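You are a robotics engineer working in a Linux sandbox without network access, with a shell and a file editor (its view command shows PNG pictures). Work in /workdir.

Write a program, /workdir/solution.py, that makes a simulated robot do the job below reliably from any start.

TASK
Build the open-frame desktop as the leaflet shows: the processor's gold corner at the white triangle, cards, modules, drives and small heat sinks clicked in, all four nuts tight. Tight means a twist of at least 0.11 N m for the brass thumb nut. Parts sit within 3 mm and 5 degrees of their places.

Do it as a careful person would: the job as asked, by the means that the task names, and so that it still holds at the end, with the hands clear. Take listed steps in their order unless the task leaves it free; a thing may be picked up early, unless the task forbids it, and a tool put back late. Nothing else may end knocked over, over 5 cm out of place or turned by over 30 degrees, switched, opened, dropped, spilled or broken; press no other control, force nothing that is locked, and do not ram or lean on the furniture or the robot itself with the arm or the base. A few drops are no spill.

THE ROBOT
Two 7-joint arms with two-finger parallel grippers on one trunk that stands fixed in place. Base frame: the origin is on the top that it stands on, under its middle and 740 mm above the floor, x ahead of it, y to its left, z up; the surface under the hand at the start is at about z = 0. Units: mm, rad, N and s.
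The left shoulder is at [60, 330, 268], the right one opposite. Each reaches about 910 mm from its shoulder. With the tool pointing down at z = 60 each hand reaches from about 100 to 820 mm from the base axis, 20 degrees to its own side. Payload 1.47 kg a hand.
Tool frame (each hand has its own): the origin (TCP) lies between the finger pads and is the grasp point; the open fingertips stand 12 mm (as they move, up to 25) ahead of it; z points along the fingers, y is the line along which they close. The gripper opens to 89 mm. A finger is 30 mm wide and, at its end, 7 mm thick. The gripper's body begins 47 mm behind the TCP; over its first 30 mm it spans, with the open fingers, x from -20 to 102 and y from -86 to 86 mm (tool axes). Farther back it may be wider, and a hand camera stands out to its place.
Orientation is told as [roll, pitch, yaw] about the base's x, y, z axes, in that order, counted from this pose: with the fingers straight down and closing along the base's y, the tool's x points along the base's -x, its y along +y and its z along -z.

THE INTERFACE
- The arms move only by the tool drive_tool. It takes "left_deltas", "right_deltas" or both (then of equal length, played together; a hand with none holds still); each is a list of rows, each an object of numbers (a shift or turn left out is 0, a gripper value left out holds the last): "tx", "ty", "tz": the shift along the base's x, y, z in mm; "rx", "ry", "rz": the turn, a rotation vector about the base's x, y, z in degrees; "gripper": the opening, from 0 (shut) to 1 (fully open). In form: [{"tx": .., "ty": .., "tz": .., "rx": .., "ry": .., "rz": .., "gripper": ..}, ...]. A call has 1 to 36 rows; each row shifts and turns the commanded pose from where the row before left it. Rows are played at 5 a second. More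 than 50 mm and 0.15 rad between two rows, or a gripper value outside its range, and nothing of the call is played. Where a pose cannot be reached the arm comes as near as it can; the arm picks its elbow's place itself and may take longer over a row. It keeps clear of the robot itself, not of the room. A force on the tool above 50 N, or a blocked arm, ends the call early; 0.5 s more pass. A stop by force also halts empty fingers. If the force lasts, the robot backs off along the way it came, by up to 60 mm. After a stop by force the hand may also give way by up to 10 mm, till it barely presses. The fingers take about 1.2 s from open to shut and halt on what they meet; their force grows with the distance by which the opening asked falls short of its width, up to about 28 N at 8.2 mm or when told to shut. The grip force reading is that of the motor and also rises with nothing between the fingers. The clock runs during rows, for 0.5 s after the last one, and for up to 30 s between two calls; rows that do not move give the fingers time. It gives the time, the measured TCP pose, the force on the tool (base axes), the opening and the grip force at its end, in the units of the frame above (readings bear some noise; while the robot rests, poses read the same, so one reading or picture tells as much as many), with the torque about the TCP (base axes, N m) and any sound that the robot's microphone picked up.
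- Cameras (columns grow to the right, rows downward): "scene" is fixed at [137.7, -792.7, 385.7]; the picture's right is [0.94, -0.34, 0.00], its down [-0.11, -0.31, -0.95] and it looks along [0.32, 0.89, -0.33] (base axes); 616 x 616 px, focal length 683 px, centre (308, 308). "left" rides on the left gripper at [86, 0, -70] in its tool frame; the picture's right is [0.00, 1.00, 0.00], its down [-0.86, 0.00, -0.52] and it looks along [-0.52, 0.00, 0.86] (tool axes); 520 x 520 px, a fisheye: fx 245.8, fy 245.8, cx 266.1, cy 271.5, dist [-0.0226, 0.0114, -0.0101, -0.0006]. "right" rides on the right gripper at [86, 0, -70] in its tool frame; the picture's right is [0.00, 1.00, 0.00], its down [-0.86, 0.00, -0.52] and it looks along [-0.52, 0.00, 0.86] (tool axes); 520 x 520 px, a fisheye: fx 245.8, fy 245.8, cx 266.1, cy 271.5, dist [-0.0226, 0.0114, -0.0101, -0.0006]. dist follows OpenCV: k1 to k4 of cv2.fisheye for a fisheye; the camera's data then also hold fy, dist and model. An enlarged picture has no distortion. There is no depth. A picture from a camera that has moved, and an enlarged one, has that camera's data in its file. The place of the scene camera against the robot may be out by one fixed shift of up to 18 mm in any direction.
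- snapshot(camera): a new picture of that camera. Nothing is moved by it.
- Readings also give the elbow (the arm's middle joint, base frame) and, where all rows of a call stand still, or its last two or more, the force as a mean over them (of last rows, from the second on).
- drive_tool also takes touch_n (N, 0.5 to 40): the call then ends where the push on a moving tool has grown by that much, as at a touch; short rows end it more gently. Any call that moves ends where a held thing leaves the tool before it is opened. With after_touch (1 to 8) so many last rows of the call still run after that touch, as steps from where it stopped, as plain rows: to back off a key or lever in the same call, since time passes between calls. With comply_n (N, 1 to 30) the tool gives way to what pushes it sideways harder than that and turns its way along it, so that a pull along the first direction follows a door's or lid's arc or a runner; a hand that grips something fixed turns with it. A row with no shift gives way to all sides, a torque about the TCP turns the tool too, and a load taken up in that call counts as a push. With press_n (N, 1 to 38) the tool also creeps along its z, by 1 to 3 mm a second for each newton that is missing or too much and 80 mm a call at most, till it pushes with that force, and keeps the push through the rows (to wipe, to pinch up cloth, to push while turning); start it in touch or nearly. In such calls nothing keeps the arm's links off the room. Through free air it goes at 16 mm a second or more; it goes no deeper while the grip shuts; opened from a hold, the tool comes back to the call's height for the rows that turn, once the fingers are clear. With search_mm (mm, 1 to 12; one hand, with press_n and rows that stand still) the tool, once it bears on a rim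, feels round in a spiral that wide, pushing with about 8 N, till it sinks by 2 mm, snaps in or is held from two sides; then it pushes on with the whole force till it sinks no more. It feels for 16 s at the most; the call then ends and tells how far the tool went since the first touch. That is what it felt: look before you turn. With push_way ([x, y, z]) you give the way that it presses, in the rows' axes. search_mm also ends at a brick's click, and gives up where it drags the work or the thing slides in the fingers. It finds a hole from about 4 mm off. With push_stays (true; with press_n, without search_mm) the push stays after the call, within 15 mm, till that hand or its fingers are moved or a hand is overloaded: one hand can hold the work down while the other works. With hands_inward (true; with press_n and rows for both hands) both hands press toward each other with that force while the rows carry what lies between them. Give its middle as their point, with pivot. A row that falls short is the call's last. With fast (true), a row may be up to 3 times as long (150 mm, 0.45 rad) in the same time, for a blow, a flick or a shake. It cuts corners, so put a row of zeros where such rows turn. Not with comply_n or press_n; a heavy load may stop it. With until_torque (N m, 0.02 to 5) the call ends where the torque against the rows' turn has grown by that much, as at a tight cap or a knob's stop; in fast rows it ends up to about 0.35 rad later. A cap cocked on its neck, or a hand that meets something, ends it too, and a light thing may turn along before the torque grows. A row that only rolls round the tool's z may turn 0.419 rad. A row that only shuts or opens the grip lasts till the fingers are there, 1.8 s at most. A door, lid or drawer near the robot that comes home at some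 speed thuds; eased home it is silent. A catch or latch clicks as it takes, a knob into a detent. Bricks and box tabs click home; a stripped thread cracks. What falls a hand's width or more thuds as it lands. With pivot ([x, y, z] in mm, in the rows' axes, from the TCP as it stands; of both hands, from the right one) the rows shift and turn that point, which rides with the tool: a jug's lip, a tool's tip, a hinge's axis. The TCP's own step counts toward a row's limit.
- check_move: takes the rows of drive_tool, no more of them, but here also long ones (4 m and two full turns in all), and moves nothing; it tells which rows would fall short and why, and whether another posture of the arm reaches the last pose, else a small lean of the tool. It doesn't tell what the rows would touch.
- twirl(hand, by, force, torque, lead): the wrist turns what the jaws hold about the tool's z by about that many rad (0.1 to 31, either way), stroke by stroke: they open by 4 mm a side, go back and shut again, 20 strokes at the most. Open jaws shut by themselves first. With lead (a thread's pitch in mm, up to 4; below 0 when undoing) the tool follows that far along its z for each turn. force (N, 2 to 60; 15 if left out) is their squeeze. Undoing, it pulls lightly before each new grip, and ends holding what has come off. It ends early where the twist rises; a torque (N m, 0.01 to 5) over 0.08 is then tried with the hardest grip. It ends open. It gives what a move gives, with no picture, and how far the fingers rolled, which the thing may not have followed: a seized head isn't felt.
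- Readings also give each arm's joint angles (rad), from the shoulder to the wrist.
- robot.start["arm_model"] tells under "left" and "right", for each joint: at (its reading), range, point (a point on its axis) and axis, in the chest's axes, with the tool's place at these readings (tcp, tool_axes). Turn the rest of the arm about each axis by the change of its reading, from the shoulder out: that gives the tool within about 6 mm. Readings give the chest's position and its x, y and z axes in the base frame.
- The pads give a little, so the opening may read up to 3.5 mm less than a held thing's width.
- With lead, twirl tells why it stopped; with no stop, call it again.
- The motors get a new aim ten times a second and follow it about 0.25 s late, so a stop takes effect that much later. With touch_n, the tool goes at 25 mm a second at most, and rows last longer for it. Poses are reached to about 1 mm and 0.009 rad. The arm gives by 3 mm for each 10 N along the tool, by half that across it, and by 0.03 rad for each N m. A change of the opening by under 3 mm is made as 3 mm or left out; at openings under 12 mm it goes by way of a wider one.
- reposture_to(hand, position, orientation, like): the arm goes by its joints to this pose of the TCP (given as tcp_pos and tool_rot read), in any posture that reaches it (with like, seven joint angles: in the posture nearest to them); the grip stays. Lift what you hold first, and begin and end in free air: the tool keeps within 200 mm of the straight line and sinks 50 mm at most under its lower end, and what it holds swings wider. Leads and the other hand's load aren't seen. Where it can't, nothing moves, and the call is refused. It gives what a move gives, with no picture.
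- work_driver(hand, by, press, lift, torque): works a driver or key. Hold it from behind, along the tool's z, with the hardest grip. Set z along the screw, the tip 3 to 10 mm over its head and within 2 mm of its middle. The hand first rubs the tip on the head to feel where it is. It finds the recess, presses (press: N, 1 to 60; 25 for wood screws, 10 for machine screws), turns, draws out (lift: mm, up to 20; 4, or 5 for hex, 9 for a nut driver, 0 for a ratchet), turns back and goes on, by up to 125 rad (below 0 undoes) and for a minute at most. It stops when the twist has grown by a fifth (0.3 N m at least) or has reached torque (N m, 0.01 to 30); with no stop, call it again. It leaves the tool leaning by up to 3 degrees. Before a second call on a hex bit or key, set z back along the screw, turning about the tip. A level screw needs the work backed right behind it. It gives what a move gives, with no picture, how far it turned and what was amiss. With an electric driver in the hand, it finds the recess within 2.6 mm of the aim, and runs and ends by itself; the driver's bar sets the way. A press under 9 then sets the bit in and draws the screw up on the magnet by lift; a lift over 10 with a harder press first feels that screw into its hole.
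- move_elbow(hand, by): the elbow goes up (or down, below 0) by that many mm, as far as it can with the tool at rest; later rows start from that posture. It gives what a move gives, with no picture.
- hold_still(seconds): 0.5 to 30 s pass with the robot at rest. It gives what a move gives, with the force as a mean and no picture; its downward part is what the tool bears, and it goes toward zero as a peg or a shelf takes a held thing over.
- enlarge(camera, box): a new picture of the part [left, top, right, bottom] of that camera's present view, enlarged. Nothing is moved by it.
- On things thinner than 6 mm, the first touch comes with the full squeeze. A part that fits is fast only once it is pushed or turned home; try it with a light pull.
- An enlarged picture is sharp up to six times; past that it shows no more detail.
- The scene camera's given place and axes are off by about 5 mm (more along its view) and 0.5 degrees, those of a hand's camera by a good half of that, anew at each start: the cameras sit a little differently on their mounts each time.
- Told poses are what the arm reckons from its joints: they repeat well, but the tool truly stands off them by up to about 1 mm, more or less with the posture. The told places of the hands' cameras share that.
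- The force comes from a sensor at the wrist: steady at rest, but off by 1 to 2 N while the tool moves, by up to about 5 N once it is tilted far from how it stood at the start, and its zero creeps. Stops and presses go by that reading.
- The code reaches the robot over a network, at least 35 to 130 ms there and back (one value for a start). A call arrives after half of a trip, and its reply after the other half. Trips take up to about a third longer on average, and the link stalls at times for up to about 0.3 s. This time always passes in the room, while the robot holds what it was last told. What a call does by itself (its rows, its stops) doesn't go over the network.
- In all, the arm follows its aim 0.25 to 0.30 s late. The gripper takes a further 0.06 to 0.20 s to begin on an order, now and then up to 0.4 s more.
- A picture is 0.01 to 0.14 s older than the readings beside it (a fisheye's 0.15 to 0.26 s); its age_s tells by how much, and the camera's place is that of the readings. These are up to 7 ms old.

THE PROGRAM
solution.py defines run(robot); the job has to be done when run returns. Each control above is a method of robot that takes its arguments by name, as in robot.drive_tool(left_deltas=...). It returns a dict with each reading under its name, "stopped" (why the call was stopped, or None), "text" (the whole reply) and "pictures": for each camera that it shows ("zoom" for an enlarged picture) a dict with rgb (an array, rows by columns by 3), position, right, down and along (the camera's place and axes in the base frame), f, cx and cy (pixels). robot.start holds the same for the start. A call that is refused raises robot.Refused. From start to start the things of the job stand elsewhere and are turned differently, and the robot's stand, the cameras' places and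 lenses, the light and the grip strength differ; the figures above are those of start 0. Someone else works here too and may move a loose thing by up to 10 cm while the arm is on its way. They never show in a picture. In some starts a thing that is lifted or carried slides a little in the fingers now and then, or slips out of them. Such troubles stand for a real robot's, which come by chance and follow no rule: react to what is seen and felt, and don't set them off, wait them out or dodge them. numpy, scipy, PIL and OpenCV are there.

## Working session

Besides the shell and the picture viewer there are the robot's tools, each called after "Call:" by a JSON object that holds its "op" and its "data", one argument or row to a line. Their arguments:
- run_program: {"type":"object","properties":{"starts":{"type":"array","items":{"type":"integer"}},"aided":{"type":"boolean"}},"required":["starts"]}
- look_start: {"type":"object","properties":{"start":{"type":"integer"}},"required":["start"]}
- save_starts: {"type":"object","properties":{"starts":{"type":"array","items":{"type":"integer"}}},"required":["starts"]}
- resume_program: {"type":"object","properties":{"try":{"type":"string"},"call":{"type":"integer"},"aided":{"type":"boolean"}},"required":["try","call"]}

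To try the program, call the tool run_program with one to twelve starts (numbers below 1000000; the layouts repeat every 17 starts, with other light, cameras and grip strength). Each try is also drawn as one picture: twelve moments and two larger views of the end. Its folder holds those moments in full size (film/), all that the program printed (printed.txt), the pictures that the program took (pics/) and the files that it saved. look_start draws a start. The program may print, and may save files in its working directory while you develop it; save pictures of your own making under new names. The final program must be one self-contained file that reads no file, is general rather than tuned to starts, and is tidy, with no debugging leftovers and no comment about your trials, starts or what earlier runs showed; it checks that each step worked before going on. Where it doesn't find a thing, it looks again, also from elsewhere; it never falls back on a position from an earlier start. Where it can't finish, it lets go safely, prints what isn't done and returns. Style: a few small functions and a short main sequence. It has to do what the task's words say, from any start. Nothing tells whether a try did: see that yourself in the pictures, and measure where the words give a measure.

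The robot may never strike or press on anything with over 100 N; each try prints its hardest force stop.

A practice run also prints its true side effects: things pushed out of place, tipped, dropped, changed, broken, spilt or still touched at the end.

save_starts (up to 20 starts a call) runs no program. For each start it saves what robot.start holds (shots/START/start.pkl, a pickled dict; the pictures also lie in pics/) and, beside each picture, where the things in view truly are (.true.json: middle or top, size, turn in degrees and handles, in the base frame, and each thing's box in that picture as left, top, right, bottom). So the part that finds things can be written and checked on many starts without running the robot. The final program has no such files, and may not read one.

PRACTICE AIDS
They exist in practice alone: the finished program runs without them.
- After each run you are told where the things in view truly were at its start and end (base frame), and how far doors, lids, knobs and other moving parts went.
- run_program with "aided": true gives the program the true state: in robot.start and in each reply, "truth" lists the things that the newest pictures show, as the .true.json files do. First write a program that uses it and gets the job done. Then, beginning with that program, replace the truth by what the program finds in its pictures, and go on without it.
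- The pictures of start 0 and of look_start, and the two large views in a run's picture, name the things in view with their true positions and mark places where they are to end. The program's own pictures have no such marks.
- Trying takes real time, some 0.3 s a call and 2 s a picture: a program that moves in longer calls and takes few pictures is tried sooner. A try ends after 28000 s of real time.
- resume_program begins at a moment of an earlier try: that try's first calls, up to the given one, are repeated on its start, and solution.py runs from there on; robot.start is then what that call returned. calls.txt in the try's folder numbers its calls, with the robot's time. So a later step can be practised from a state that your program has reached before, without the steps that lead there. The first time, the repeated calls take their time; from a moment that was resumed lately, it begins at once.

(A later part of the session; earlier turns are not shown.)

View /workdir/v/a.png

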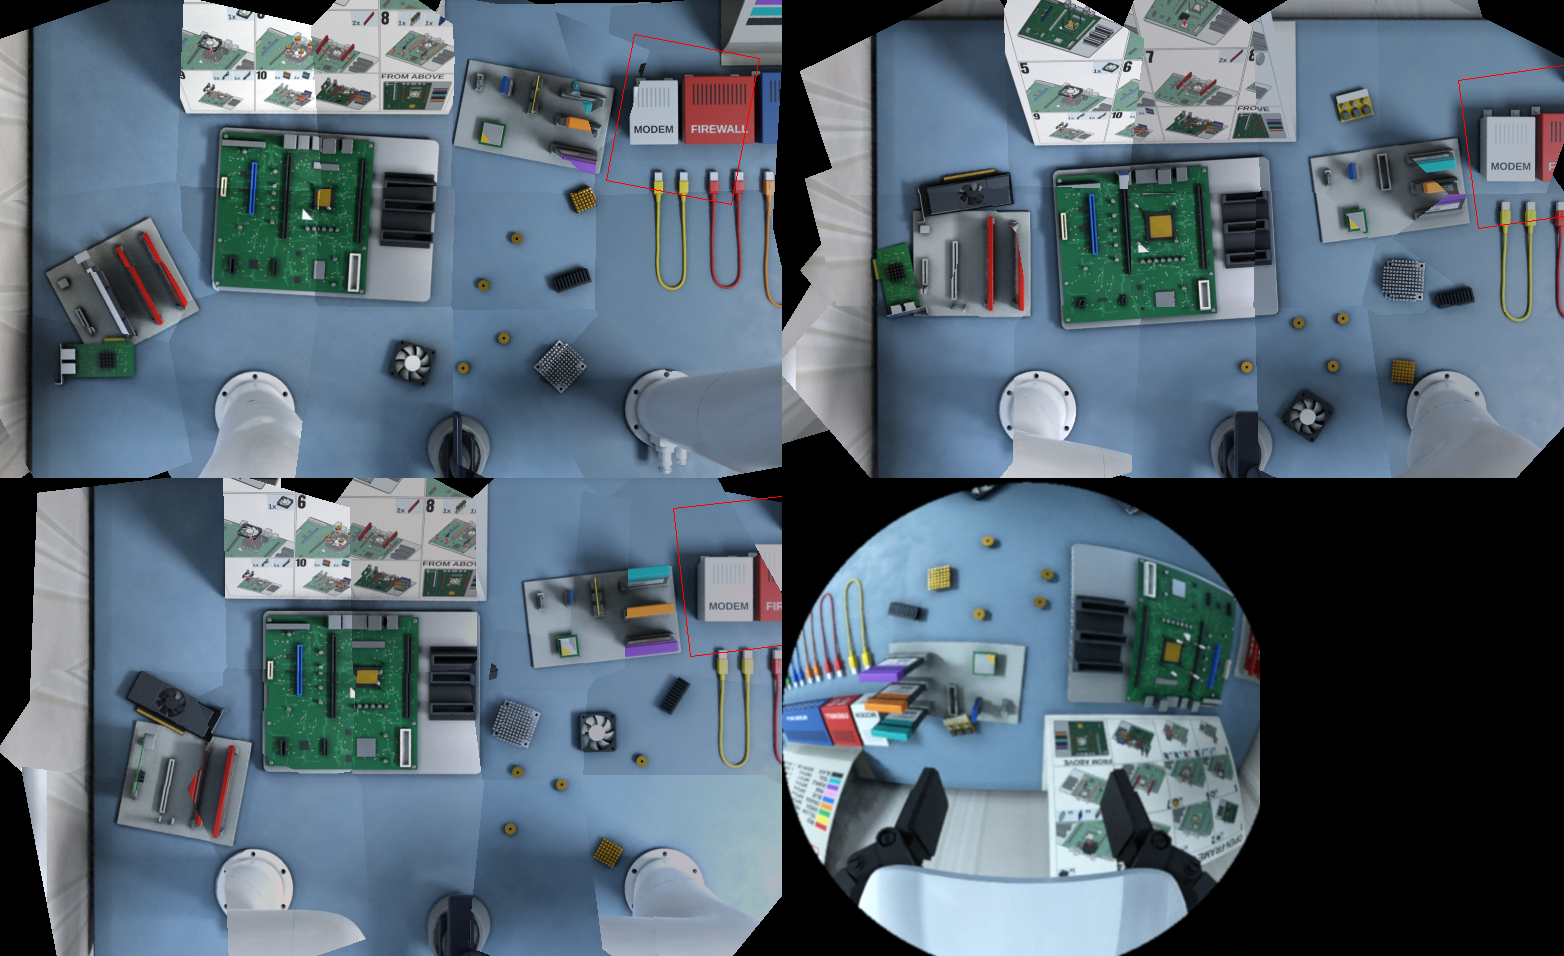

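```bash
cd /workdir; ls; wc -l src/*; cat build.py; cat ed.py
```

```text
G.pkl
G_COOLER.pkl
G_DRIVE.pkl
G_FAN.pkl
G_FLASH.pkl
G_GRAPHICS.pkl
G_MEMORY.pkl
G_NETWORK.pkl
G_POWER.pkl
G_PROCESSOR.pkl
G_REGULATOR_SINK.pkl
__pycache__
ba.py
ba0.0.pkl
ba0.5.pkl
build.py
core.py
data
dev.py
dev.txt
devlog.py
e1.py
e2.py
e3.py
e4.py
e5.py
ed.py
exp.py
exp_all.py
exp_coin.py
exp_drop.py
exp_probe.py
exp_sub.py
kin0.py
lg.py
lib0.py
mounts.pkl
o1.txt
o2.txt
off.py
ov.py
pc.py
pics
probe.pkl
runs
shots
solution.py
src
src_018
src_019
start0
t.py
t1.py
t10.py
t11.py
t12.py
t13.py
t14.py
t15.py
t16.py
t17.py
t18.py
t19.py
t2.py
t20.py
t21.py
t22.py
t23.py
t3.py
t4.py
t5.py
t6.py
t7.py
t8.py
t9.py
tab.py
util.py
v
   153 src/a_geometry.py
   106 src/b_shapes.py
   459 src/c_vision.py
   114 src/d_arm.py
   192 src/e_robot.py
   101 src/f_models.py
   243 src/g_parts.py
    62 src/h_bench.py
   180 src/i_find.py
    96 src/j_plan.py
   330 src/k_work.py
    25 src/l_main.py
  2061 total
import glob,sys,re
def text(f):
    s=open(f).read()
    s=re.sub(r'^#[<>].*\n','',s,flags=re.M)
    return re.sub(r'\bP\((-?[\d.]+)\)',lambda m:'%g'%(round(float(m.group(1)),1)+0),s).strip('\n')
core='\n\n\n'.join(text(f) for f in sorted(glob.glob('/workdir/src/[a-z]_*.py')))+'\n'
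open('/workdir/core.py','w').write(core)
if len(sys.argv)>1:
    open('/workdir/solution.py','w').write(core+''.join('\n\n'+open(f).read() for f in sys.argv[1:] if f!='final'))
def sub(f,a,b,n=1):
    f='/workdir/src/'+f if not f.endswith('.py') or f[1]=='_' else f
    s=open(f).read(); assert s.count(a)>=1,(f,a); open(f,'w').write(s.replace(a,b) if n==0 else s.replace(a,b,n))
def between(f,a,b,new):
    f='/workdir/src/'+f
    s=open(f).read(); i=s.index(a); j=len(s) if b is None else s.index(b,i+1); open(f,'w').write(s[:i]+new+s[j:])
```

```bash
cd /workdir; cat src/a_geometry.py src/b_shapes.py src/c_vision.py
```

```text
"""Builds the open-frame desktop with two arms, their hand cameras and a box model of every part.

Units are mm, rad and N. Poses are 4 x 4 matrices, often stacked; "a_in_b" is the pose of a in the axes of b.
"""
import collections
import contextlib
import copy
import itertools
from dataclasses import dataclass, field
from functools import cached_property, lru_cache

import cv2
import numpy as np
from scipy.spatial import ConvexHull
from scipy.spatial.transform import Rotation

RNG = np.random.default_rng(0)
X, Y, Z = np.eye(3)
DEG = np.pi / 180


class Trouble(Exception):
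    """A step that did not work."""


class Refusal(Trouble):
    """A call that the robot did not take."""


# ---------------------------------------------------------------- geometry

def unit(v):
    return v / np.maximum(np.linalg.norm(v, axis=-1, keepdims=True), 1e-9)


def pose(shift=(0, 0, 0), turn=(0, 0, 0)):
    """Pose from a shift and a rotation vector."""
    shift, turn = np.broadcast_arrays(np.asarray(shift, float), np.asarray(turn, float))
    out = np.zeros(shift.shape[:-1] + (4, 4))
    out[..., :3, :3] = Rotation.from_rotvec(turn.reshape(-1, 3).copy()).as_matrix().reshape(shift.shape + (3,))
    out[..., :3, 3], out[..., 3, 3] = shift, 1
    return out


def pose_of_axes(origin, x, y, z):
    return np.vstack([np.column_stack([x, y, z, origin]), [0, 0, 0, 1]]).astype(float)


def inv(poses):
    return np.linalg.inv(poses)


def turn_of(poses):
    return Rotation.from_matrix(poses[..., :3, :3].reshape(-1, 3, 3)).as_rotvec().reshape(poses.shape[:-2] + (3,))


def turned(poses, vectors):
    return vectors @ np.swapaxes(poses[..., :3, :3], -1, -2)


def placed(poses, points):
    return turned(poses, points) + (poses[..., None, :3, 3] if np.ndim(points) > 1 else poses[..., :3, 3])


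def nudged(poses, steps):
    """Poses shifted along and turned about the outer axes, each about its own origin."""
    out = pose(turn=steps[..., 3:]) @ poses
    out[..., :3, 3] = poses[..., :3, 3] + steps[..., :3]
    return out


def step_between(start, goal):
    """The step by which nudged takes start to goal."""
    return np.concatenate([goal[..., :3, 3] - start[..., :3, 3], turn_of(goal @ inv(start))], -1)


def ring(middle, radius, count=8):
    angles = np.arange(count) * 2 * np.pi / count
    return middle + radius * np.c_[np.cos(angles), np.sin(angles), 0 * angles]


def turns_about(axis, count):
    return pose(turn=np.arange(count)[:, None] * 2 * np.pi / count * axis)


def raised(poses, height):
    return pose(height * Z) @ poses


def backed(tools, distance):
    return tools @ pose(-distance * Z)


@dataclass
class Boxes:
    """Rounded boxes: the poses of their middles (..., n, 4, 4), half sizes (n, 3) and rounding radii (n)."""
    poses: np.ndarray
    half: np.ndarray
    radius: np.ndarray

    @staticmethod
    def of(rows):
        """From rows of x0, x1, y0, y1, z0, z1 and, if wanted, a radius that is added all round."""
        rows = np.array([tuple(row) + (0,) * (7 - len(row)) for row in rows], float).reshape(-1, 7)
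        low, high = rows[:, 0:6:2], rows[:, 1:6:2]
        return Boxes(pose((low + high) / 2), np.abs(high - low) / 2, rows[:, 6])

    def at(self, poses):
        return Boxes(poses[..., None, :, :] @ self.poses, self.half, self.radius)

    def __add__(self, other):
        stack = np.broadcast_shapes(self.poses.shape[:-3], other.poses.shape[:-3])
        poses = [np.broadcast_to(b.poses, stack + b.poses.shape[-3:]) for b in (self, other)]
        return Boxes(np.concatenate(poses, -3), np.vstack([self.half, other.half]), np.r_[self.radius, other.radius])

    def __getitem__(self, which):
        return Boxes(self.poses[..., which, :, :], self.half[which], self.radius[which])

    def extent(self):
        return np.einsum("...nij,nj->...ni", np.abs(self.poses[..., :3, :3]), self.half) + self.radius[:, None]

    def clearance(self, other, limit=30.0):
        """The least gap to the other boxes, up to limit, for each set in the stack; below 0 they overlap."""
        stack = np.broadcast_shapes(self.poses.shape[:-3], other.poses.shape[:-3])
        count = int(np.prod(stack))
        a, b, a_extent, b_extent = (np.broadcast_to(v, stack + v.shape[-n:]).reshape((count,) + v.shape[-n:]) for v, n in
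                                    ((self.poses, 3), (other.poses, 3), (self.extent() + limit, 2), (other.extent(), 2)))
        (a_low, a_high), (b_low, b_high) = ((p[..., :3, 3] - e, p[..., :3, 3] + e) for p, e in ((a, a_extent), (b, b_extent)))
        gaps = np.full(count, float(limit))
        for first in range(0, count if len(self.half) else 0, 200):
            some = slice(first, first + 200)
            s, j = np.nonzero(((b_low[some] < a_high[some].max(1)[:, None]) & (b_high[some] > a_low[some].min(1)[:, None])).all(2))
            s += first
            pairs, i = np.nonzero(((b_low[s, j, None] < a_high[s]) & (b_high[s, j, None] > a_low[s])).all(2))
            s, j = s[pairs], j[pairs]
            np.minimum.at(gaps, s, box_gap(a[s, i], self.half[i], b[s, j], other.half[j]) - self.radius[i] - other.radius[j])
        return gaps.reshape(stack)


def box_gap(a, a_half, b, b_half):
    """The widest gap between paired boxes along their separating axes."""
    b_axes = np.swapaxes(b[:, :3, :3], 1, 2) @ a[:, :3, :3]
    offset = np.einsum("ni,nij->nj", b[:, :3, 3] - a[:, :3, 3], a[:, :3, :3])
    a_axes = np.broadcast_to(np.eye(3), b_axes.shape)
    near_b = offset
    for _ in range(2):
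        near_a = np.clip(near_b, -a_half, a_half)
        along_b = np.clip(np.einsum("nij,nj->ni", b_axes, near_a - offset), -b_half, b_half)
        near_b = offset + np.einsum("ni,nij->nj", along_b, b_axes)
    crossed = np.cross(a_axes[:, :, None], b_axes[:, None]).reshape(-1, 9, 3)
    axes = unit(np.concatenate([a_axes, b_axes, crossed, (near_b - near_a)[:, None]], 1) + 1e-7)
    reach = np.abs(axes) @ a_half[..., None] + np.abs(axes @ np.swapaxes(b_axes, 1, 2)) @ b_half[..., None]
    return (np.abs(axes @ offset[..., None]) - reach)[..., 0].max(1, initial=-np.inf)
# ---------------------------------------------------------------- shapes

# Colours as they show beside the table's blue: red, green, blue, then how far hue and brightness may differ.
COLOURS = {"table": (95, 122, 150, 0.06, 0.4), "grey": (128, 138, 144, 0.07, 0.42), "black": (24, 29, 34, 0.08, 0.45),
           "white": (180, 185, 186, 0.08, 0.42), "dark": (48, 56, 64, 0.07, 0.5), "green": (34, 86, 54, 0.17, 0.42),
           "gold": (180, 155, 50, 0.22, 0.5), "brass": (112, 90, 30, 0.24, 0.5), "yellow": (100, 95, 26, 0.22, 0.5),
           "red": (145, 32, 29, 0.3, 0.5), "blue": (24, 64, 140, 0.2, 0.5), "orange": (215, 130, 48, 0.2, 0.45),
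           "teal": (42, 160, 165, 0.2, 0.45), "purple": (125, 70, 178, 0.18, 0.45), "steel": (85, 95, 104, 0.08, 0.9),
           "ochre": (118, 102, 42, 0.26, 0.55), "any": (110, 120, 125, 0.6, 1.0)}
PALETTE = np.array(list(COLOURS.values()))


def prism(colour, outline, low, high, axis=2):
    """A convex outline drawn out along an axis: its colour and its two rings of corners."""
    return colour, np.array([np.roll(np.c_[outline, np.full(len(outline), h)], axis + 1, 1) for h in (low, high)], float)


def box(colour, x0, x1, y0, y1, z0, z1):
    return prism(colour, [(x0, y0), (x1, y0), (x1, y1), (x0, y1)], z0, z1)


def block(colour, x, y, x_size, y_size, z0, z1):
    return box(colour, x - x_size / 2, x + x_size / 2, y - y_size / 2, y + y_size / 2, z0, z1)


def rod(colour, u, v, radius, low, high, axis=2):
    return prism(colour, ring((u, v, 0), 1.01 * radius, 16)[:, :2], low, high, axis)


def moved(solids, place):
    return [(colour, placed(place, rings)) for colour, rings in solids]


def massive(solids):
    """The corners of the solids, but for mere markings."""
    return [rings for _, rings in solids if np.ptp(rings, axis=(0, 1)).min() > 0.6]


def bounds(solids):
    return Boxes.of(np.c_[rings.min((0, 1)), rings.max((0, 1))].ravel() for rings in massive(solids))


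class Shape:
    """Convex solids, with points spread over their edges and faces."""

    def __init__(self, solids):
        self.solids = solids
        self.corners = np.vstack([rings.reshape(-1, 3) for _, rings in solids])
        self.low, self.high = self.corners.min(0), self.corners.max(0)
        self.middle, self.radius = (self.low + self.high) / 2, np.linalg.norm(self.high - self.low) / 2
        self.faces, self.first_faces, colours = [], [], []
        for colour, (low, high) in solids:
            self.first_faces.append(len(self.faces))
            self.faces += [low, high] + list(np.stack([low, np.roll(low, 1, 0), np.roll(high, 1, 0), high], 1))
            colours += [list(COLOURS).index(colour)] * (len(low) + 2)
        self.colours = np.array(colours)
        self.owners = np.searchsorted(self.first_faces, np.arange(len(colours)), "right") - 1
        normals = unit(np.array([np.cross(face[1] - face[0], face[2] - face[0]) for face in self.faces]))
        middles = np.array([face.mean(0) for face in self.faces])
        outward = middles - np.array([rings.mean((0, 1)) for _, rings in solids])[self.owners]
        self.normals = normals * np.sign((normals * outward).sum(1))[:, None]
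        self.offsets = (self.normals * middles).sum(1)

    def depth_inside(self, points):
        return -np.maximum.reduceat(points @ self.normals.T - self.offsets, self.first_faces, 1).min(1)

    @cached_property
    def edges(self):
        """Points on the edges, and the edges' directions."""
        ends = np.concatenate([np.stack(pair, 1) for _, (low, high) in self.solids for pair in
                               ((low, np.roll(low, 1, 0)), (high, np.roll(high, 1, 0)), (low, high))])
        shares = np.concatenate([np.repeat((1, 1, 4 / max(4, len(low))), len(low)) for _, (low, _) in self.solids])
        lengths = np.linalg.norm(ends[:, 1] - ends[:, 0], axis=1) * shares
        marks = np.arange(0.3, lengths.sum(), max(np.sqrt(self.radius) / 6, lengths.sum() / 6000))
        which = np.searchsorted(np.cumsum(lengths), marks)
        along = unit(ends[which, 1] - ends[which, 0])
        points = ends[which, 1] - along * ((np.cumsum(lengths)[which] - marks) / shares[which])[:, None]
        free = self.depth_inside(points) < 0.02
        return points[free], along[free]

    @cached_property
    def skin(self):
        """Points spread evenly over the open surface, and the faces that they lie on."""
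        fans = [(k, face[0], face[i], face[i + 1]) for k, face in enumerate(self.faces) for i in range(1, len(face) - 1)]
        faces, a, b, c = (np.array(column) for column in zip(*fans))
        areas = np.linalg.norm(np.cross(b - a, c - a), axis=1)
        which = RNG.choice(len(fans), 2500, p=areas / areas.sum())
        points = (RNG.dirichlet((1, 1, 1), len(which))[..., None] * np.stack([a, b, c], 1)[which]).sum(1)
        free = np.all([self.depth_inside(points + lift * self.normals[faces[which]]) < 0 for lift in (0.3, 2.5)], 0)
        return points[free], faces[which][free]

    def cast(self, origin, rays):
        """How far rays from the origin go till they meet the shape, and the faces that they meet."""
        depths, faces = np.full(len(rays), np.inf), np.zeros(len(rays), int)
        slabs = (np.array([self.low, self.high])[:, None] - origin) / (rays + 1e-12)
        near = np.flatnonzero(slabs.min(0).max(1) <= slabs.max(0).min(1) + 0.01)
        if len(near):
            rates = self.normals.astype(np.float32) @ rays[near].T.astype(np.float32) + np.float32(1e-12)
            steps = (self.offsets - self.normals @ origin).astype(np.float32)[:, None] / rates
            entries = np.where(rates < 0, steps, np.float32(-1))
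            entry = np.maximum.reduceat(entries, self.first_faces)
            leave = np.minimum.reduceat(np.where(rates > 0, steps, np.float32(1e9)), self.first_faces)
            entry[(entry > leave) | (entry < 0)] = np.inf
            depths[near] = entry.min(0)
            faces[near] = ((entries == entry.min(0)) & (self.owners[:, None] == entry.argmin(0))).argmax(0)
        return depths, faces
# ---------------------------------------------------------------- pictures

CAMERA_IN_TOOL = pose((86, 0, -70), -31.1 * DEG * Y) @ pose(turn=np.pi / 2 * Z)
STEPS = np.arange(-14, 15)  # where a picture is read across an expected edge


def pixels_of(lens, points):
    """Where points, given in a camera's axes, show in its picture."""
    if "dist" in lens:
        off_axis = np.linalg.norm(points[..., :2], axis=-1, keepdims=True)
        angle = np.arctan2(off_axis, points[..., 2:])
        flat = unit(points[..., :2]) * angle * np.polyval(np.r_[lens["dist"][::-1], 1], angle ** 2)
    else:
        flat = points[..., :2] / np.maximum(points[..., 2:], 1e-3)
    return flat * lens["f"] + [lens["cx"] - 0.5, lens["cy"] - 0.5]


def tones(rgb):
    """Two measures of hue and one of brightness."""
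    red, green, blue = np.moveaxis(np.log(np.maximum(rgb, 0) + 18), -1, 0)
    return np.stack([red - green, blue - green, (red + green + blue) / 3], -1)


def likeness(rgb, colours):
    """How like the palette's colours the given ones are, from 0 to 1."""
    seen, palette = tones(rgb), PALETTE[colours]
    offset = seen - tones(palette[..., :3] * (rgb.sum(-1) / palette[..., :3].sum(-1))[..., None])
    offset[..., 2] = seen[..., 2] - tones(palette[..., :3])[..., 2]
    return np.exp(-((offset / palette[..., [3, 3, 4]]) ** 2).sum(-1) / 2)


def table_gains(rgb, slack):
    """The gains of red, green and blue that bring the table, where it shows, to its colour."""
    small = cv2.resize(rgb.astype(np.float32), (52, 52), interpolation=cv2.INTER_AREA).reshape(-1, 3)
    off_hue = np.linalg.norm((tones(small) - tones(PALETTE[0, :3]))[:, :2], axis=1)
    table = small[(off_hue < slack) & (small.min(1) > 35) & (small.max(1) < 250)]
    return 1.1 * PALETTE[0, :3] / np.median(table[table[:, 1] >= np.median(table[:, 1])], 0) if len(table) > 200 else np.ones(3)


def tint_of(rgb):
    """The gains that take a camera's colour cast out, from a picture that shows much of the table."""
    tint = np.ones(3)
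    for slack in (0.14, 0.1, 0.07):
        tint = tint * table_gains(rgb * tint, slack)
    return tint / tint[1]


class View:
    """A picture with the pose of its camera and the things that ride with it."""
    novelty = 1.0  # a half-size map of where a thing that is looked for may have come to

    def __init__(self, picture, mount, tint, riders, station):
        self.rgb, self.mount, self.riders = picture["rgb"], mount, riders
        self.station = station  # how to take it again
        self.lens = {key: picture[key] for key in ("f", "cx", "cy", "dist") if key in picture}
        told = pose_of_axes(*(picture[key] for key in ("position", "right", "down", "along")))
        self.told = pose(told[:3, 3], turn_of(told))
        self.gains = tint * table_gains(self.rgb * tint, 0.08)[1]

    @property
    def camera(self):
< truncated lines 321-468 >
...ze may be, as a share.
    Each view may be a little out too; with a mount_spread the mount that the views share is corrected in place.
    """
    others, basis = list(others), np.kron(np.eye(2), axes[:3, :3]) * spread
    centred, mount = guess @ pose(shape.middle), views[0].mount.copy()
    slack = 0.0015 if len(views) > 1 else 0
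    views = [copy.copy(view) for view in views]
    told = [view.told for view in views]
    zooms = [stretch * placed(inv(view.camera), centred[:3, 3]) for view in views]

    def arranged(state):
        if np.any(mount_spread):
            views[0].mount[:] = mount @ nudged(np.eye(4), state[6:12] * mount_spread)
        for view, was, zoom, slip in zip(views, told, zooms, state[12:].reshape(-1, 3)):
            view.told = was @ pose(slip[2] * zoom, np.r_[slip[:2] * slack, 0])
        return nudged(centred, basis @ state[:6]) @ pose(-shape.middle)

    state, support = np.zeros(12 + 3 * len(views)), 0
    grain = (np.max(spread[:3]) + np.max(spread[3:]) * shape.radius / 2 + np.max(mount_spread)) / 6
    pixel = min(np.linalg.norm(centred[:3, 3] - view.camera[:3, 3]) / view.lens["f"] for view in views)
    finest = max(finest, 0.6 * pixel, 0.12)
    grains = np.geomspace(max(grain, finest), finest, 2 + int(np.log2(max(grain / finest, 1))))
    for grain in grains:
        place, traces, rates = arranged(state), [], []
        for k, view in enumerate(views):
            found = trace(view, shape, place, others, grain, 250 if grain > finest else 700)
            if found is not None:
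                local = placed(inv(view.camera), found.points)
                slopes = np.stack([pixels_of(view.lens, local + 0.01 * axis) - pixels_of(view.lens, local) for axis in np.eye(3)], 1)
                slopes = 100 * (slopes * found.across[:, None]).sum(2)
                outer, of_camera = turned(view.camera, slopes), -np.c_[slopes, np.cross(local, slopes)]
                rate = np.zeros((len(local), len(state)))
                rate[:, :6] = np.c_[outer, np.cross(found.points - placed(place, shape.middle), outer)] @ basis
                rate[:, 6:12] = of_camera * mount_spread
                rate[:, 12 + 3 * k:15 + 3 * k] = np.c_[of_camera[:, 3:5] * slack, of_camera[:, :3] @ zooms[k]]
                traces.append(found)
                rates.append(rate)
        if sum(found.weights.sum() for found in traces) < 8:
            return guess, 0.0
        change, support = align(np.vstack(rates), traces, state, 300 if grain > finest else 0)
        state += change
    place = arranged(state)
    return place, support * colour_match(shape, place, views, others)


def refit(fitted, guess, spread, wide, rivals=()):
    """A fit within spread of the guess, unless one within wide of it, or of a rival guess, is far better."""
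    near = best = fitted(guess, spread)
    for starts, gain in (([guess], 1.3), (rivals, 1.7)):
        if len(starts):
            far = fitted(best_of(fitted(start, wide) for start in starts)[0], spread)
            best = best_of([best, far]) if far[1] > gain * max(near[1], 0.12) + 0.03 else best
    return best


def clue_maps(view, shape, known, under):
    """Half-size maps of how much each pixel speaks for the ground, for each of the shape's colours and, last, for an edge."""
    rgb = cv2.pyrDown(view.rgb).astype(np.float32) * view.gains
    (depth, taken), (ground_depth, ground) = view.layers(known), view.layers(under)
    taken, ground = (taken >= 0) & (depth <= ground_depth), ground.clip(0)
    slope = np.linalg.norm(np.concatenate(np.gradient(np.log(rgb + 40), axis=(0, 1)), 2), axis=2)
    bare = np.maximum(likeness(rgb, 0), likeness(rgb, ground)) ** 0.4 / (1 + (cv2.blur(slope, (3, 3)) / 0.12) ** 4)
    maps = np.zeros((len(PALETTE) + 1,) + rgb.shape[:2], np.float32)
    for colour in set(shape.colours):
        like = likeness(rgb, colour) ** 0.5
        maps[colour] = np.clip(np.log((like + 0.02) / (like.mean() + 0.05)), -1.5, 1.5) + 0.5 - bare
        maps[colour][cv2.dilate(np.uint8(ground == colour), np.ones((3, 3))) > 0] *= 0.3
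    edges = slope ** 2 / (slope ** 2 + 0.15 ** 2)
    maps[-1] = cv2.GaussianBlur(edges, (0, 0), 1) - 0.5 * cv2.GaussianBlur(edges, (0, 0), 6)
    maps = np.minimum(maps, maps * view.novelty)
    maps[0] = np.maximum(bare, 1 - view.novelty) - 0.8
    taken[[0, -1]] = taken[:, [0, -1]] = True
    maps[:, taken] = 0
    return maps


def clue_points(shape, rest):
    """Points on the faces that show in a rest, on the ground round it and on the edges; their normals, and their maps."""
    def open_above(points):
        above = placed(inv(rest), 1e4 * Z)
        return shape.cast(above, unit(points - above))[0] > np.linalg.norm(points - above, axis=1) - 1

    (points, faces), edges = shape.skin, RNG.permutation(shape.edges[0])[:400]
    odds = open_above(points + 2 * shape.normals[faces]) * (0.25 + turned(rest, shape.normals[faces])[:, 2].clip(0))
    odds /= np.sqrt(np.bincount(shape.colours[faces], odds) + 1)[shape.colours[faces]]
    shown, edges = RNG.choice(len(faces), 110, p=odds / odds.sum()), edges[open_above(edges)][:60]
    corners, outward = placed(rest, shape.corners), ring(0, 1, 32)
    sides = ConvexHull(corners[:, :2] - corners[:, :2].mean(0)).equations
    rates = outward[:, :2] @ sides[:, :2].T / (6 - sides[:, 2])
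    halo = np.r_[corners[:, :2].mean(0), corners[:, 2].min()] + outward / rates.max(1)[:, None]
    facing = unit(np.c_[sides[rates.argmax(1), :2], np.full(32, 0.2)])
    return (np.vstack([points[shown], placed(inv(rest), halo), edges]).astype(np.float32),
            np.vstack([shape.normals[faces[shown]], turned(inv(rest), facing)]),
            np.r_[shape.colours[faces[shown]], np.zeros(32, int), np.full(len(edges), -1)])


def clue_scores(shape, points, normals, layers, places, views, maps):
    """A quick, rough measure of how well the shape fits the views at each of many places."""
    scores, counts = np.zeros(len(places)), np.zeros(len(places))
    for view, layer_maps in zip(views, maps):
        shown = view.shows(placed(places, shape.middle), 20)
        in_camera = (inv(view.camera) @ places[shown]).astype(np.float32)
        pixels = np.clip(pixels_of(view.lens, placed(in_camera, points)) / 2 + 0.5, 0, layer_maps.shape[1] - 1).astype(int)
        clues = layer_maps[layers, pixels[..., 1], pixels[..., 0]]
        sight = np.einsum("nji,nj->ni", in_camera[:, :3, :3], unit(in_camera[:, :3, 3]))
        facing = np.maximum(0, -sight @ normals.T)
        for group, weight in ((np.flatnonzero(layers > 0), 1), (np.flatnonzero(layers == 0), 2)):
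            scores[shown] += weight * (clues[:, group] * facing[:, group]).sum(1) / (facing[:, group].sum(1) + len(group) / 40)
        scores[shown] += 3 * clues[:, layers < 0].mean(1)
        counts += shown
    return scores / (counts + 0.1)


def freshness(shape, places, views):
    """For each place, how much of the shape's edges would lie where the views that show it best have changed."""
    shares = np.full((len(views) + 1,) + places.shape[:-2], 0.15)
    points = placed(places, shape.edges[0][::1 + len(shape.edges[0]) // 80])
    for k, view in enumerate(views):
        columns, rows = np.moveaxis(np.clip(view.pixels(points) / 2, 0, len(view.novelty) - 1).astype(int), -1, 0)
        shares[k] = (view.novelty[rows, columns] * view.shows(points)).mean(-1)
    return np.sort(shares, 0)[-2:].mean(0)


def likely_spots(shape, layers, views, maps, height, around, radius, count):
    """Many spots near around, most of them where the views show the shape's colours and edges at the height for that spot."""
    shares = np.r_[np.bincount(layers[layers > 0], minlength=len(PALETTE)) / (layers > 0).sum(), 2]
    spots = RNG.uniform(-radius, radius, (5 * count, 2)) + around[:2]
    spots, odds = np.c_[spots, height(spots)], np.full(len(spots), 1e-6)
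    for view, layer_maps in zip(views, maps):
        size = 1 + shape.radius * view.lens["f"] / view.camera[2, 3] / 6
        likely = cv2.GaussianBlur(np.maximum(np.tensordot(shares, np.maximum(layer_maps, -0.3), 1), 0), (0, 0), size)
        shown = view.shows(spots)
        columns, rows = (view.pixels(spots[shown]) / 2).astype(int).T
        odds[shown] = np.maximum(odds[shown], likely[rows, columns] ** 2)
    return spots[RNG.choice(len(spots), count, p=odds / odds.sum()), :2]


def relief_of(things, around, radius):
    """A function that gives the height of the things over points near around."""
    steps, eye = np.arange(-radius, radius, 3.0), np.r_[around[:2], 1e5]
    sight = np.stack(np.meshgrid(steps, steps, -eye[2], indexing="ij"), -1).reshape(-1, 3)
    depths = np.min([shape.cast(placed(inv(place), eye), unit(sight) @ place[:3, :3])[0] for shape, place in things], 0)
    heights = np.maximum(0, np.linalg.norm(sight, axis=1) - depths).reshape(len(steps), -1)

    def relief(points):
        cells = np.clip((points[..., :2] - around[:2] + radius) / 3 + 0.5, 0, len(steps) - 1).astype(int)
        return heights[cells[..., 0], cells[..., 1]]
    return relief


def settled(shape, place, relief):
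    """The nearest pose in which the shape lies level on one of its sides, on what is under it."""
    corners = np.vstack([rings.reshape(-1, 3) for rings in massive(shape.solids)])
    sides = ConvexHull(corners).equations
    normals, heights = turned(place, sides[:, :3]), -sides @ np.r_[shape.skin[0].mean(0), 1]
    down = normals[np.argmin(heights + 1e3 * np.maximum(0, 0.95 + normals[:, 2]))]
    place = nudged(place @ pose(shape.middle), np.r_[0, 0, 0, np.cross(Z, down)]) @ pose(-shape.middle)
    feet = placed(place, corners)
    return raised(place, np.median(relief(feet)) - feet[:, 2].min())


def flat(points):
    return np.zeros(points.shape[:-1])


class Hunt:
    """The search for a shape near around. The known things hide what lies behind them; it may lie on those under it."""

    def __init__(self, shape, views, around, radius, known=(), under=(), relief=flat, credit=lambda places: 1):
        self.shape, self.views, self.around, self.radius, self.others = shape, views, around, radius, [*known, *under]
        self.relief, self.credit = relief, credit
        self.maps = [clue_maps(view, shape, known, under) for view in views]
        hull = shape.corners[ConvexHull(shape.corners).vertices]
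        self.feet = hull if relief is flat else np.vstack([hull, shape.skin[0][:50]])

    def hopes(self, rest, lean, floors, spin):
        """Rough (place, score) pairs for the shape lying about in a rest, between floors above the relief."""
        shape, count = self.shape, int(np.clip(100 * self.radius, 9000, 24000))
        points, normals, layers = clue_points(shape, rest)
        middle = points[layers != 0].mean(0)

        def places_of(states):
            places = pose(states[:, :3] * [1, 1, 0], states[:, 3:] * [1, 1, 0]) @ pose(turn=states[:, 3:] * Z) @ rest @ pose(-middle)
            feet = placed(places, self.feet)
            places[:, 2, 3] += np.maximum((self.relief(feet) - feet[..., 2]).max(1) + np.clip(states[:, 2], *floors), -feet[..., 2].min(1))
            return places

        height = np.mean(floors) - turned(rest, self.feet - middle)[:, 2].min()
        states = np.c_[likely_spots(shape, layers, self.views, self.maps, lambda spots: self.relief(spots) + height, self.around, self.radius, count),
                       RNG.uniform((floors[0], -lean / 2, -lean / 2, -spin), (floors[1], lean / 2, lean / 2, spin), (count, 4))]
        jitter = np.array([shape.radius / 8, shape.radius / 8, np.ptp(floors) / 2, *[min(lean / 2, 0.3)] * 2, spin / 16])
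        for keep in (80, 50, 30, 20, 14, 10, 7):
            scores = clue_scores(shape, points, normals, layers, places_of(states), self.views, self.maps)
            best = peaks(states, scores, max(shape.radius / 3, self.radius / 40), 2 * keep)
            scores = scores[best] + self.credit(places_of(states[best])) - 1
            order = np.argsort(-scores)[:keep]
            scores, best = scores[order], states[best[order]]
            states = np.repeat(best, 50, 0)
            states += jitter * RNG.normal(size=states.shape) * RNG.random((len(states), 1)) * (np.arange(len(states)) % 50 > 0)[:, None]
            jitter *= 0.75
        return list(zip(places_of(best), scores))

    def fitted(self, place, spread):
        """The fit from a place. Its quality counts less where little of the shape would show."""
        views = showing(self.views, placed(place, self.shape.middle))
        place, quality = fit(self.shape, place, views, np.array(spread), self.others, finest=0.35)
        shown = np.mean([view.sees(placed(place, self.shape.skin[0][:100]), self.others).mean() for view in views])
        return place, quality * self.credit(place) * min(1, shown / 0.6)

    def finds(self, rests, leans=(0,), floors=(0, 0), spin=np.pi):
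        """(Pose, quality) pairs for the shape lying about in the rests, the best first."""
        spread = np.array([2.5, 2.5, 0.3 + np.ptp(floors) / 4, *[0.003 + min(max(leans) / 3, 0.12)] * 2, 0.06])
        hopes = [self.hopes(rest, lean, floors, spin) for rest in rests for lean in leans]
        further = sorted((hope for kind in hopes for hope in kind[1:]), key=lambda hope: -hope[1])
        finds = [self.fitted(place, spread) for place, _ in [kind[0] for kind in hopes] + further[:8]]
        for wider in (5, 3, 4, 2):
            finds.append(self.fitted(best_of(finds)[0], spread * [wider, wider, 1, 1, 1, wider ** 0.5]))
        return sorted(finds, key=lambda found: -found[1])


def peaks(states, scores, apart, count):
    """The best states that differ in place or turn."""
    best, scores = [], scores.copy()
    while len(best) < count and scores.max() > -99:
        best.append(scores.argmax())
        offsets = states - states[best[-1]]
        scores[(np.hypot(*offsets.T[:2]) < apart) & (np.cos(offsets[:, 5]) > 0.85)] = -99
    return np.array(best)


def best_of(finds):
    return max(finds, key=lambda found: found[1])


def showing(views, point):
    """The few views that show a point best."""
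    ranked = sorted(views, key=lambda view: np.abs(view.pixels(point) - len(view.rgb) / 2).max())
    return ranked[:1] + [view for view in ranked[1:3] if view.shows(point, 20)]


def table_edge(views, axis, start):
    """How far beyond start the table's blue reaches along the base's x or y."""
    along, across = np.meshgrid(np.arange(start, 860.0), np.arange(250, 680, 5) if axis else np.arange(-350, 650, 8))
    points = np.stack([across, along, 0 * along] if axis else [along, across, 0 * along], -1)
    blue = np.zeros(along.shape, bool)
    for view in views:
        rgb = view.colours(view.pixels(points))
        blue |= view.shows(points) & (likeness(rgb * 122 / (rgb[..., 1:2] + 1), 0) > 0.05) & (rgb[..., 2] > 50)
    share = np.convolve(blue.mean(0), np.ones(5) / 5, "same")
    drop = share[:-45] - np.lib.stride_tricks.sliding_window_view(share[6:], 40).max(1)
    return along[0, np.argmax(drop) + 3]
```

```bash
cd /workdir; sed -n 55,215p src/c_vision.py
```

```text
        self.lens = {key: picture[key] for key in ("f", "cx", "cy", "dist") if key in picture}
        told = pose_of_axes(*(picture[key] for key in ("position", "right", "down", "along")))
        self.told = pose(told[:3, 3], turn_of(told))
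        self.gains = tint * table_gains(self.rgb * tint, 0.08)[1]

    @property
    def camera(self):
        return self.told @ self.mount

    def pixels(self, points):
        return pixels_of(self.lens, placed(inv(self.camera), points))

    def shows(self, points, border=3):
        pixels = self.pixels(points)
        return ((pixels > border) & (pixels < len(self.rgb) - 1 - border)).all(-1)

    def rays(self, pixels):
        flat = (pixels - [self.lens["cx"] - 0.5, self.lens["cy"] - 0.5]) / self.lens["f"]
        if "dist" in self.lens:
            angles = np.linspace(0, 1.5, 100)
            bent = angles * np.polyval(np.r_[self.lens["dist"][::-1], 1], angles ** 2)
            flat = unit(flat) * np.tan(np.interp(np.linalg.norm(flat, axis=1, keepdims=True), bent, angles))
        return turned(self.camera, unit(np.c_[flat, np.ones(len(flat))]))

    def colours(self, pixels, blur=0.7):
        """The balanced colours at a table of pixels."""
        image = cv2.GaussianBlur(self.rgb.astype(np.float32), (0, 0), blur)
        pixels = pixels.astype(np.float32)
        return cv2.remap(image, pixels[..., 0], pixels[..., 1], cv2.INTER_LINEAR, borderMode=cv2.BORDER_REPLICATE) * self.gains

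    def hits(self, rays, things):
        """The depth, colour and normal of what the rays meet first among (shape, pose) pairs."""
        depths, colours, normals = np.full(len(rays), 1e4), np.full(len(rays), -1), np.zeros((len(rays), 3))
        for shape, place in list(things) + self.riders:
            depth, faces = shape.cast(placed(inv(place), self.camera[:3, 3]), rays @ place[:3, :3])
            nearer = depth < depths
            depths[nearer], colours[nearer] = depth[nearer], shape.colours[faces[nearer]]
            normals[nearer] = turned(place, shape.normals[faces[nearer]])
        return depths, colours, normals

    def grid(self, step):
        return np.stack(np.meshgrid(*[np.arange((step - 1) / 2, len(self.rgb), step)] * 2), -1)

    def layers(self, things):
        """Coarse half-size maps of the depth and the colour of the things."""
        grid, size = self.grid(6), (len(self.rgb) // 2,) * 2
        return [cv2.resize(layer.reshape(grid.shape[:2]), size, interpolation=cv2.INTER_NEAREST)
                for layer in self.hits(self.rays(grid.reshape(-1, 2)), things)[:2]]

    def covered(self, things):
        """A half-size map of where the things show."""
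        return cv2.dilate(np.float32(self.layers(things)[1] >= 0), np.ones((5, 5)))

    def changes_since(self, old):
        """A half-size map of how surely each pixel differs from an older view that was taken from the same place."""
        grid, eye = self.grid(2), self.camera[:3, 3]
        rays = self.rays(grid.reshape(-1, 2))
        before = old.pixels(eye - rays * eye[2] / rays[:, 2:]).reshape(grid.shape)
        now, was = (np.log(view.colours(pixels, 1) + 30).astype(np.float32) for view, pixels in ((self, grid), (old, before)))
        flow = cv2.calcOpticalFlowFarneback(*(100 * image.mean(2) for image in (now, was)), None, 0.5, 3, 41, 3, 5, 1.2, 0)
        shifted = cv2.remap(was, np.float32(grid / 2 - 0.25 + flow), None, cv2.INTER_LINEAR, borderMode=cv2.BORDER_REPLICATE)
        excess = np.min([np.linalg.norm(now - np.clip(now, cv2.erode(image, None), cv2.dilate(image, None)), axis=2)
                         for image in (was, shifted)], 0)
        return cv2.dilate(excess ** 4 / (excess ** 4 + 0.1 ** 4), None)

    def sees(self, points, things):
        seen = self.shows(points)
        sight = points[seen] - self.camera[:3, 3]
        seen[seen] = self.hits(unit(sight), things)[0] > np.linalg.norm(sight, axis=1) - 0.3
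        return seen


@dataclass
class Trace:
    """Points on the edges that a view should show, and the edges that its picture has across each of them."""
    points: np.ndarray
    across: np.ndarray  # in pixels per step
    weights: np.ndarray
    places: np.ndarray  # in steps
    strengths: np.ndarray


def trace(view, shape, place, others, grain, limit):
    """Reads the picture across the shape's edges, in steps of about grain mm."""
    things = [(shape, place)] + others
    points, along = placed(place, shape.edges[0]), turned(place, shape.edges[1])
    chosen = RNG.permutation(np.flatnonzero(view.shows(points)))[:3 * limit]
    chosen = chosen[view.sees(points[chosen], things)]
    points, along = points[chosen], along[chosen]
    pixels = view.pixels(points)
    tangents = view.pixels(points + 0.01 * along) - pixels
    scale = view.lens["f"] / np.linalg.norm(placed(place, shape.middle) - view.camera[:3, 3])
    weights = np.minimum(1, np.linalg.norm(tangents, axis=1) * 100 / scale)
    tangents = unit(tangents)
    across = tangents[:, ::-1] * [1, -1]
    (depth_a, colour_a, normal_a), (depth_b, colour_b, normal_b) = (
        view.hits(view.rays(pixels + side * across), things) for side in (-0.8, 0.8))
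    crease, jump = (normal_a * normal_b).sum(1) < 0.8, np.abs(depth_a - depth_b) > 4
    weights *= np.where(colour_a != colour_b, 1, 0.4 * (crease | jump))
    kept = np.flatnonzero(weights > 0.1)[:limit]
    if len(kept) == 0:
        return None
    step = max(0.6, grain * scale)
    line = pixels[kept, None] + step * STEPS[:, None] * across[kept, None]
    rgb = view.colours(np.vstack([line + 1.5 * step * k * tangents[kept, None] for k in (-1, 0, 1)]), 0.8 * step)
    rgb = rgb.reshape(3, len(kept), -1, 3).mean(0)
    slope = np.linalg.norm(np.gradient(rgb, axis=1), axis=2)
    before, here, after = slope[:, 1:-3], slope[:, 2:-2], slope[:, 3:-1]
    places = STEPS[2:-2] + np.clip((after - before) / (2 * np.maximum(2 * here - before - after, 1e-6)), -0.5, 0.5)
    contrast = np.linalg.norm(rgb[:, 4:] - rgb[:, :-4], axis=2) / (25 + (rgb[:, 4:] + rgb[:, :-4]).mean(2) / 2)
    strengths = (here >= before) * (here > after) * contrast ** 2 / (contrast ** 2 + 0.2 ** 2)
    for colour, side in ((colour_a[kept, None], rgb[:, :-4]), (colour_b[kept, None], rgb[:, 4:])):
        strengths *= np.where(colour < 0, 1, 0.45 + 0.55 * likeness(side, colour) ** 0.25)
    lighter = tones(PALETTE[colour_b, :3])[:, 2] - tones(PALETTE[colour_a, :3])[:, 2]
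    marking = (~crease & ~jump & (np.abs(lighter) > 0.45))[kept, None]
    strengths[marking & (lighter[kept, None] * (rgb[:, 4:] - rgb[:, :-4]).sum(2) < 0)] *= 0.2
    return Trace(points[kept], across[kept] / step, weights[kept], places, strengths)


def align(rates, traces, offset, tries):
    """The change, in standard deviations, that lays the traces' points on edges; and the share that then lies on one."""
    weights, places, strengths = (np.concatenate([getattr(t, key) for t in traces]) for key in ("weights", "places", "strengths"))
    change = np.zeros(rates.shape[1])
    nearness = strengths @ np.exp(-np.subtract.outer(STEPS[2:-2], STEPS) ** 2 / 3) / (1 + strengths.sum(1, keepdims=True) / 8)
    reach = np.minimum(1, 5 / np.sqrt((rates ** 2).mean(0) + 1e-9))
    for width in (1, 0.5, 0.3, 0.15) if tries else ():
        changes = change + width * reach * RNG.normal(size=(tries, len(change))) * (np.arange(tries) > 0)[:, None]
        steps = np.clip(np.rint(changes @ rates.T), STEPS[0], STEPS[-1]).astype(int) - STEPS[0]
        scores = nearness[np.arange(len(weights)), steps] @ weights / weights.sum()
        change = changes[np.argmax(scores - 0.002 * ((changes + offset) ** 2).sum(1))]
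    for width in (2, 1.6, 1.3, 1.1, 1, 1, 1, 1):
        pull = strengths * np.exp(-((places - (rates @ change)[:, None]) / width) ** 2 / 2)
        trust = weights * pull.sum(1) / (pull.sum(1) + 0.25) * min(1, 100 / weights.sum())
        aims = (pull * places).sum(1) / (pull.sum(1) + 1e-9)
        change = np.linalg.solve(rates.T * trust @ rates + np.eye(len(change)), rates.T @ (trust * aims) - offset)
    return change, weights @ np.minimum(1, 1.6 * pull.sum(1)) / weights.sum()


def colour_match(shape, place, views, others):
    """The share of the shape's visible surface that has its colour in the views."""
    points, faces = (values[:500] for values in shape.skin)
    points, match, total = placed(place, points), 0, 1e-9
    for view in views:
        seen = view.sees(points, [(shape, place)] + others)
        if seen.any():
            facing = np.abs((turned(place, shape.normals[faces[seen]]) * unit(points[seen] - view.camera[:3, 3])).sum(1))
            match += facing @ likeness(view.colours(view.pixels(points[seen])[None])[0], shape.colours[faces[seen]]) ** 0.25
            total += facing.sum()
    return match / total


def fit(shape, guess, views, spread, others=(), axes=np.eye(4), mount_spread=np.zeros(6), finest=0.0, stretch=0.0):
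    """Lays the shape's edges on those in the views. Gives its pose and how well it fits, from 0 to 1.

    spread tells how far the guess may be out, along and about the given axes, and stretch how far its size may be, as a share.
    Each view may be a little out too; with a mount_spread the mount that the views share is corrected in place.
    """
    others, basis = list(others), np.kron(np.eye(2), axes[:3, :3]) * spread
    centred, mount = guess @ pose(shape.middle), views[0].mount.copy()
    slack = 0.0015 if len(views) > 1 else 0
    views = [copy.copy(view) for view in views]
```

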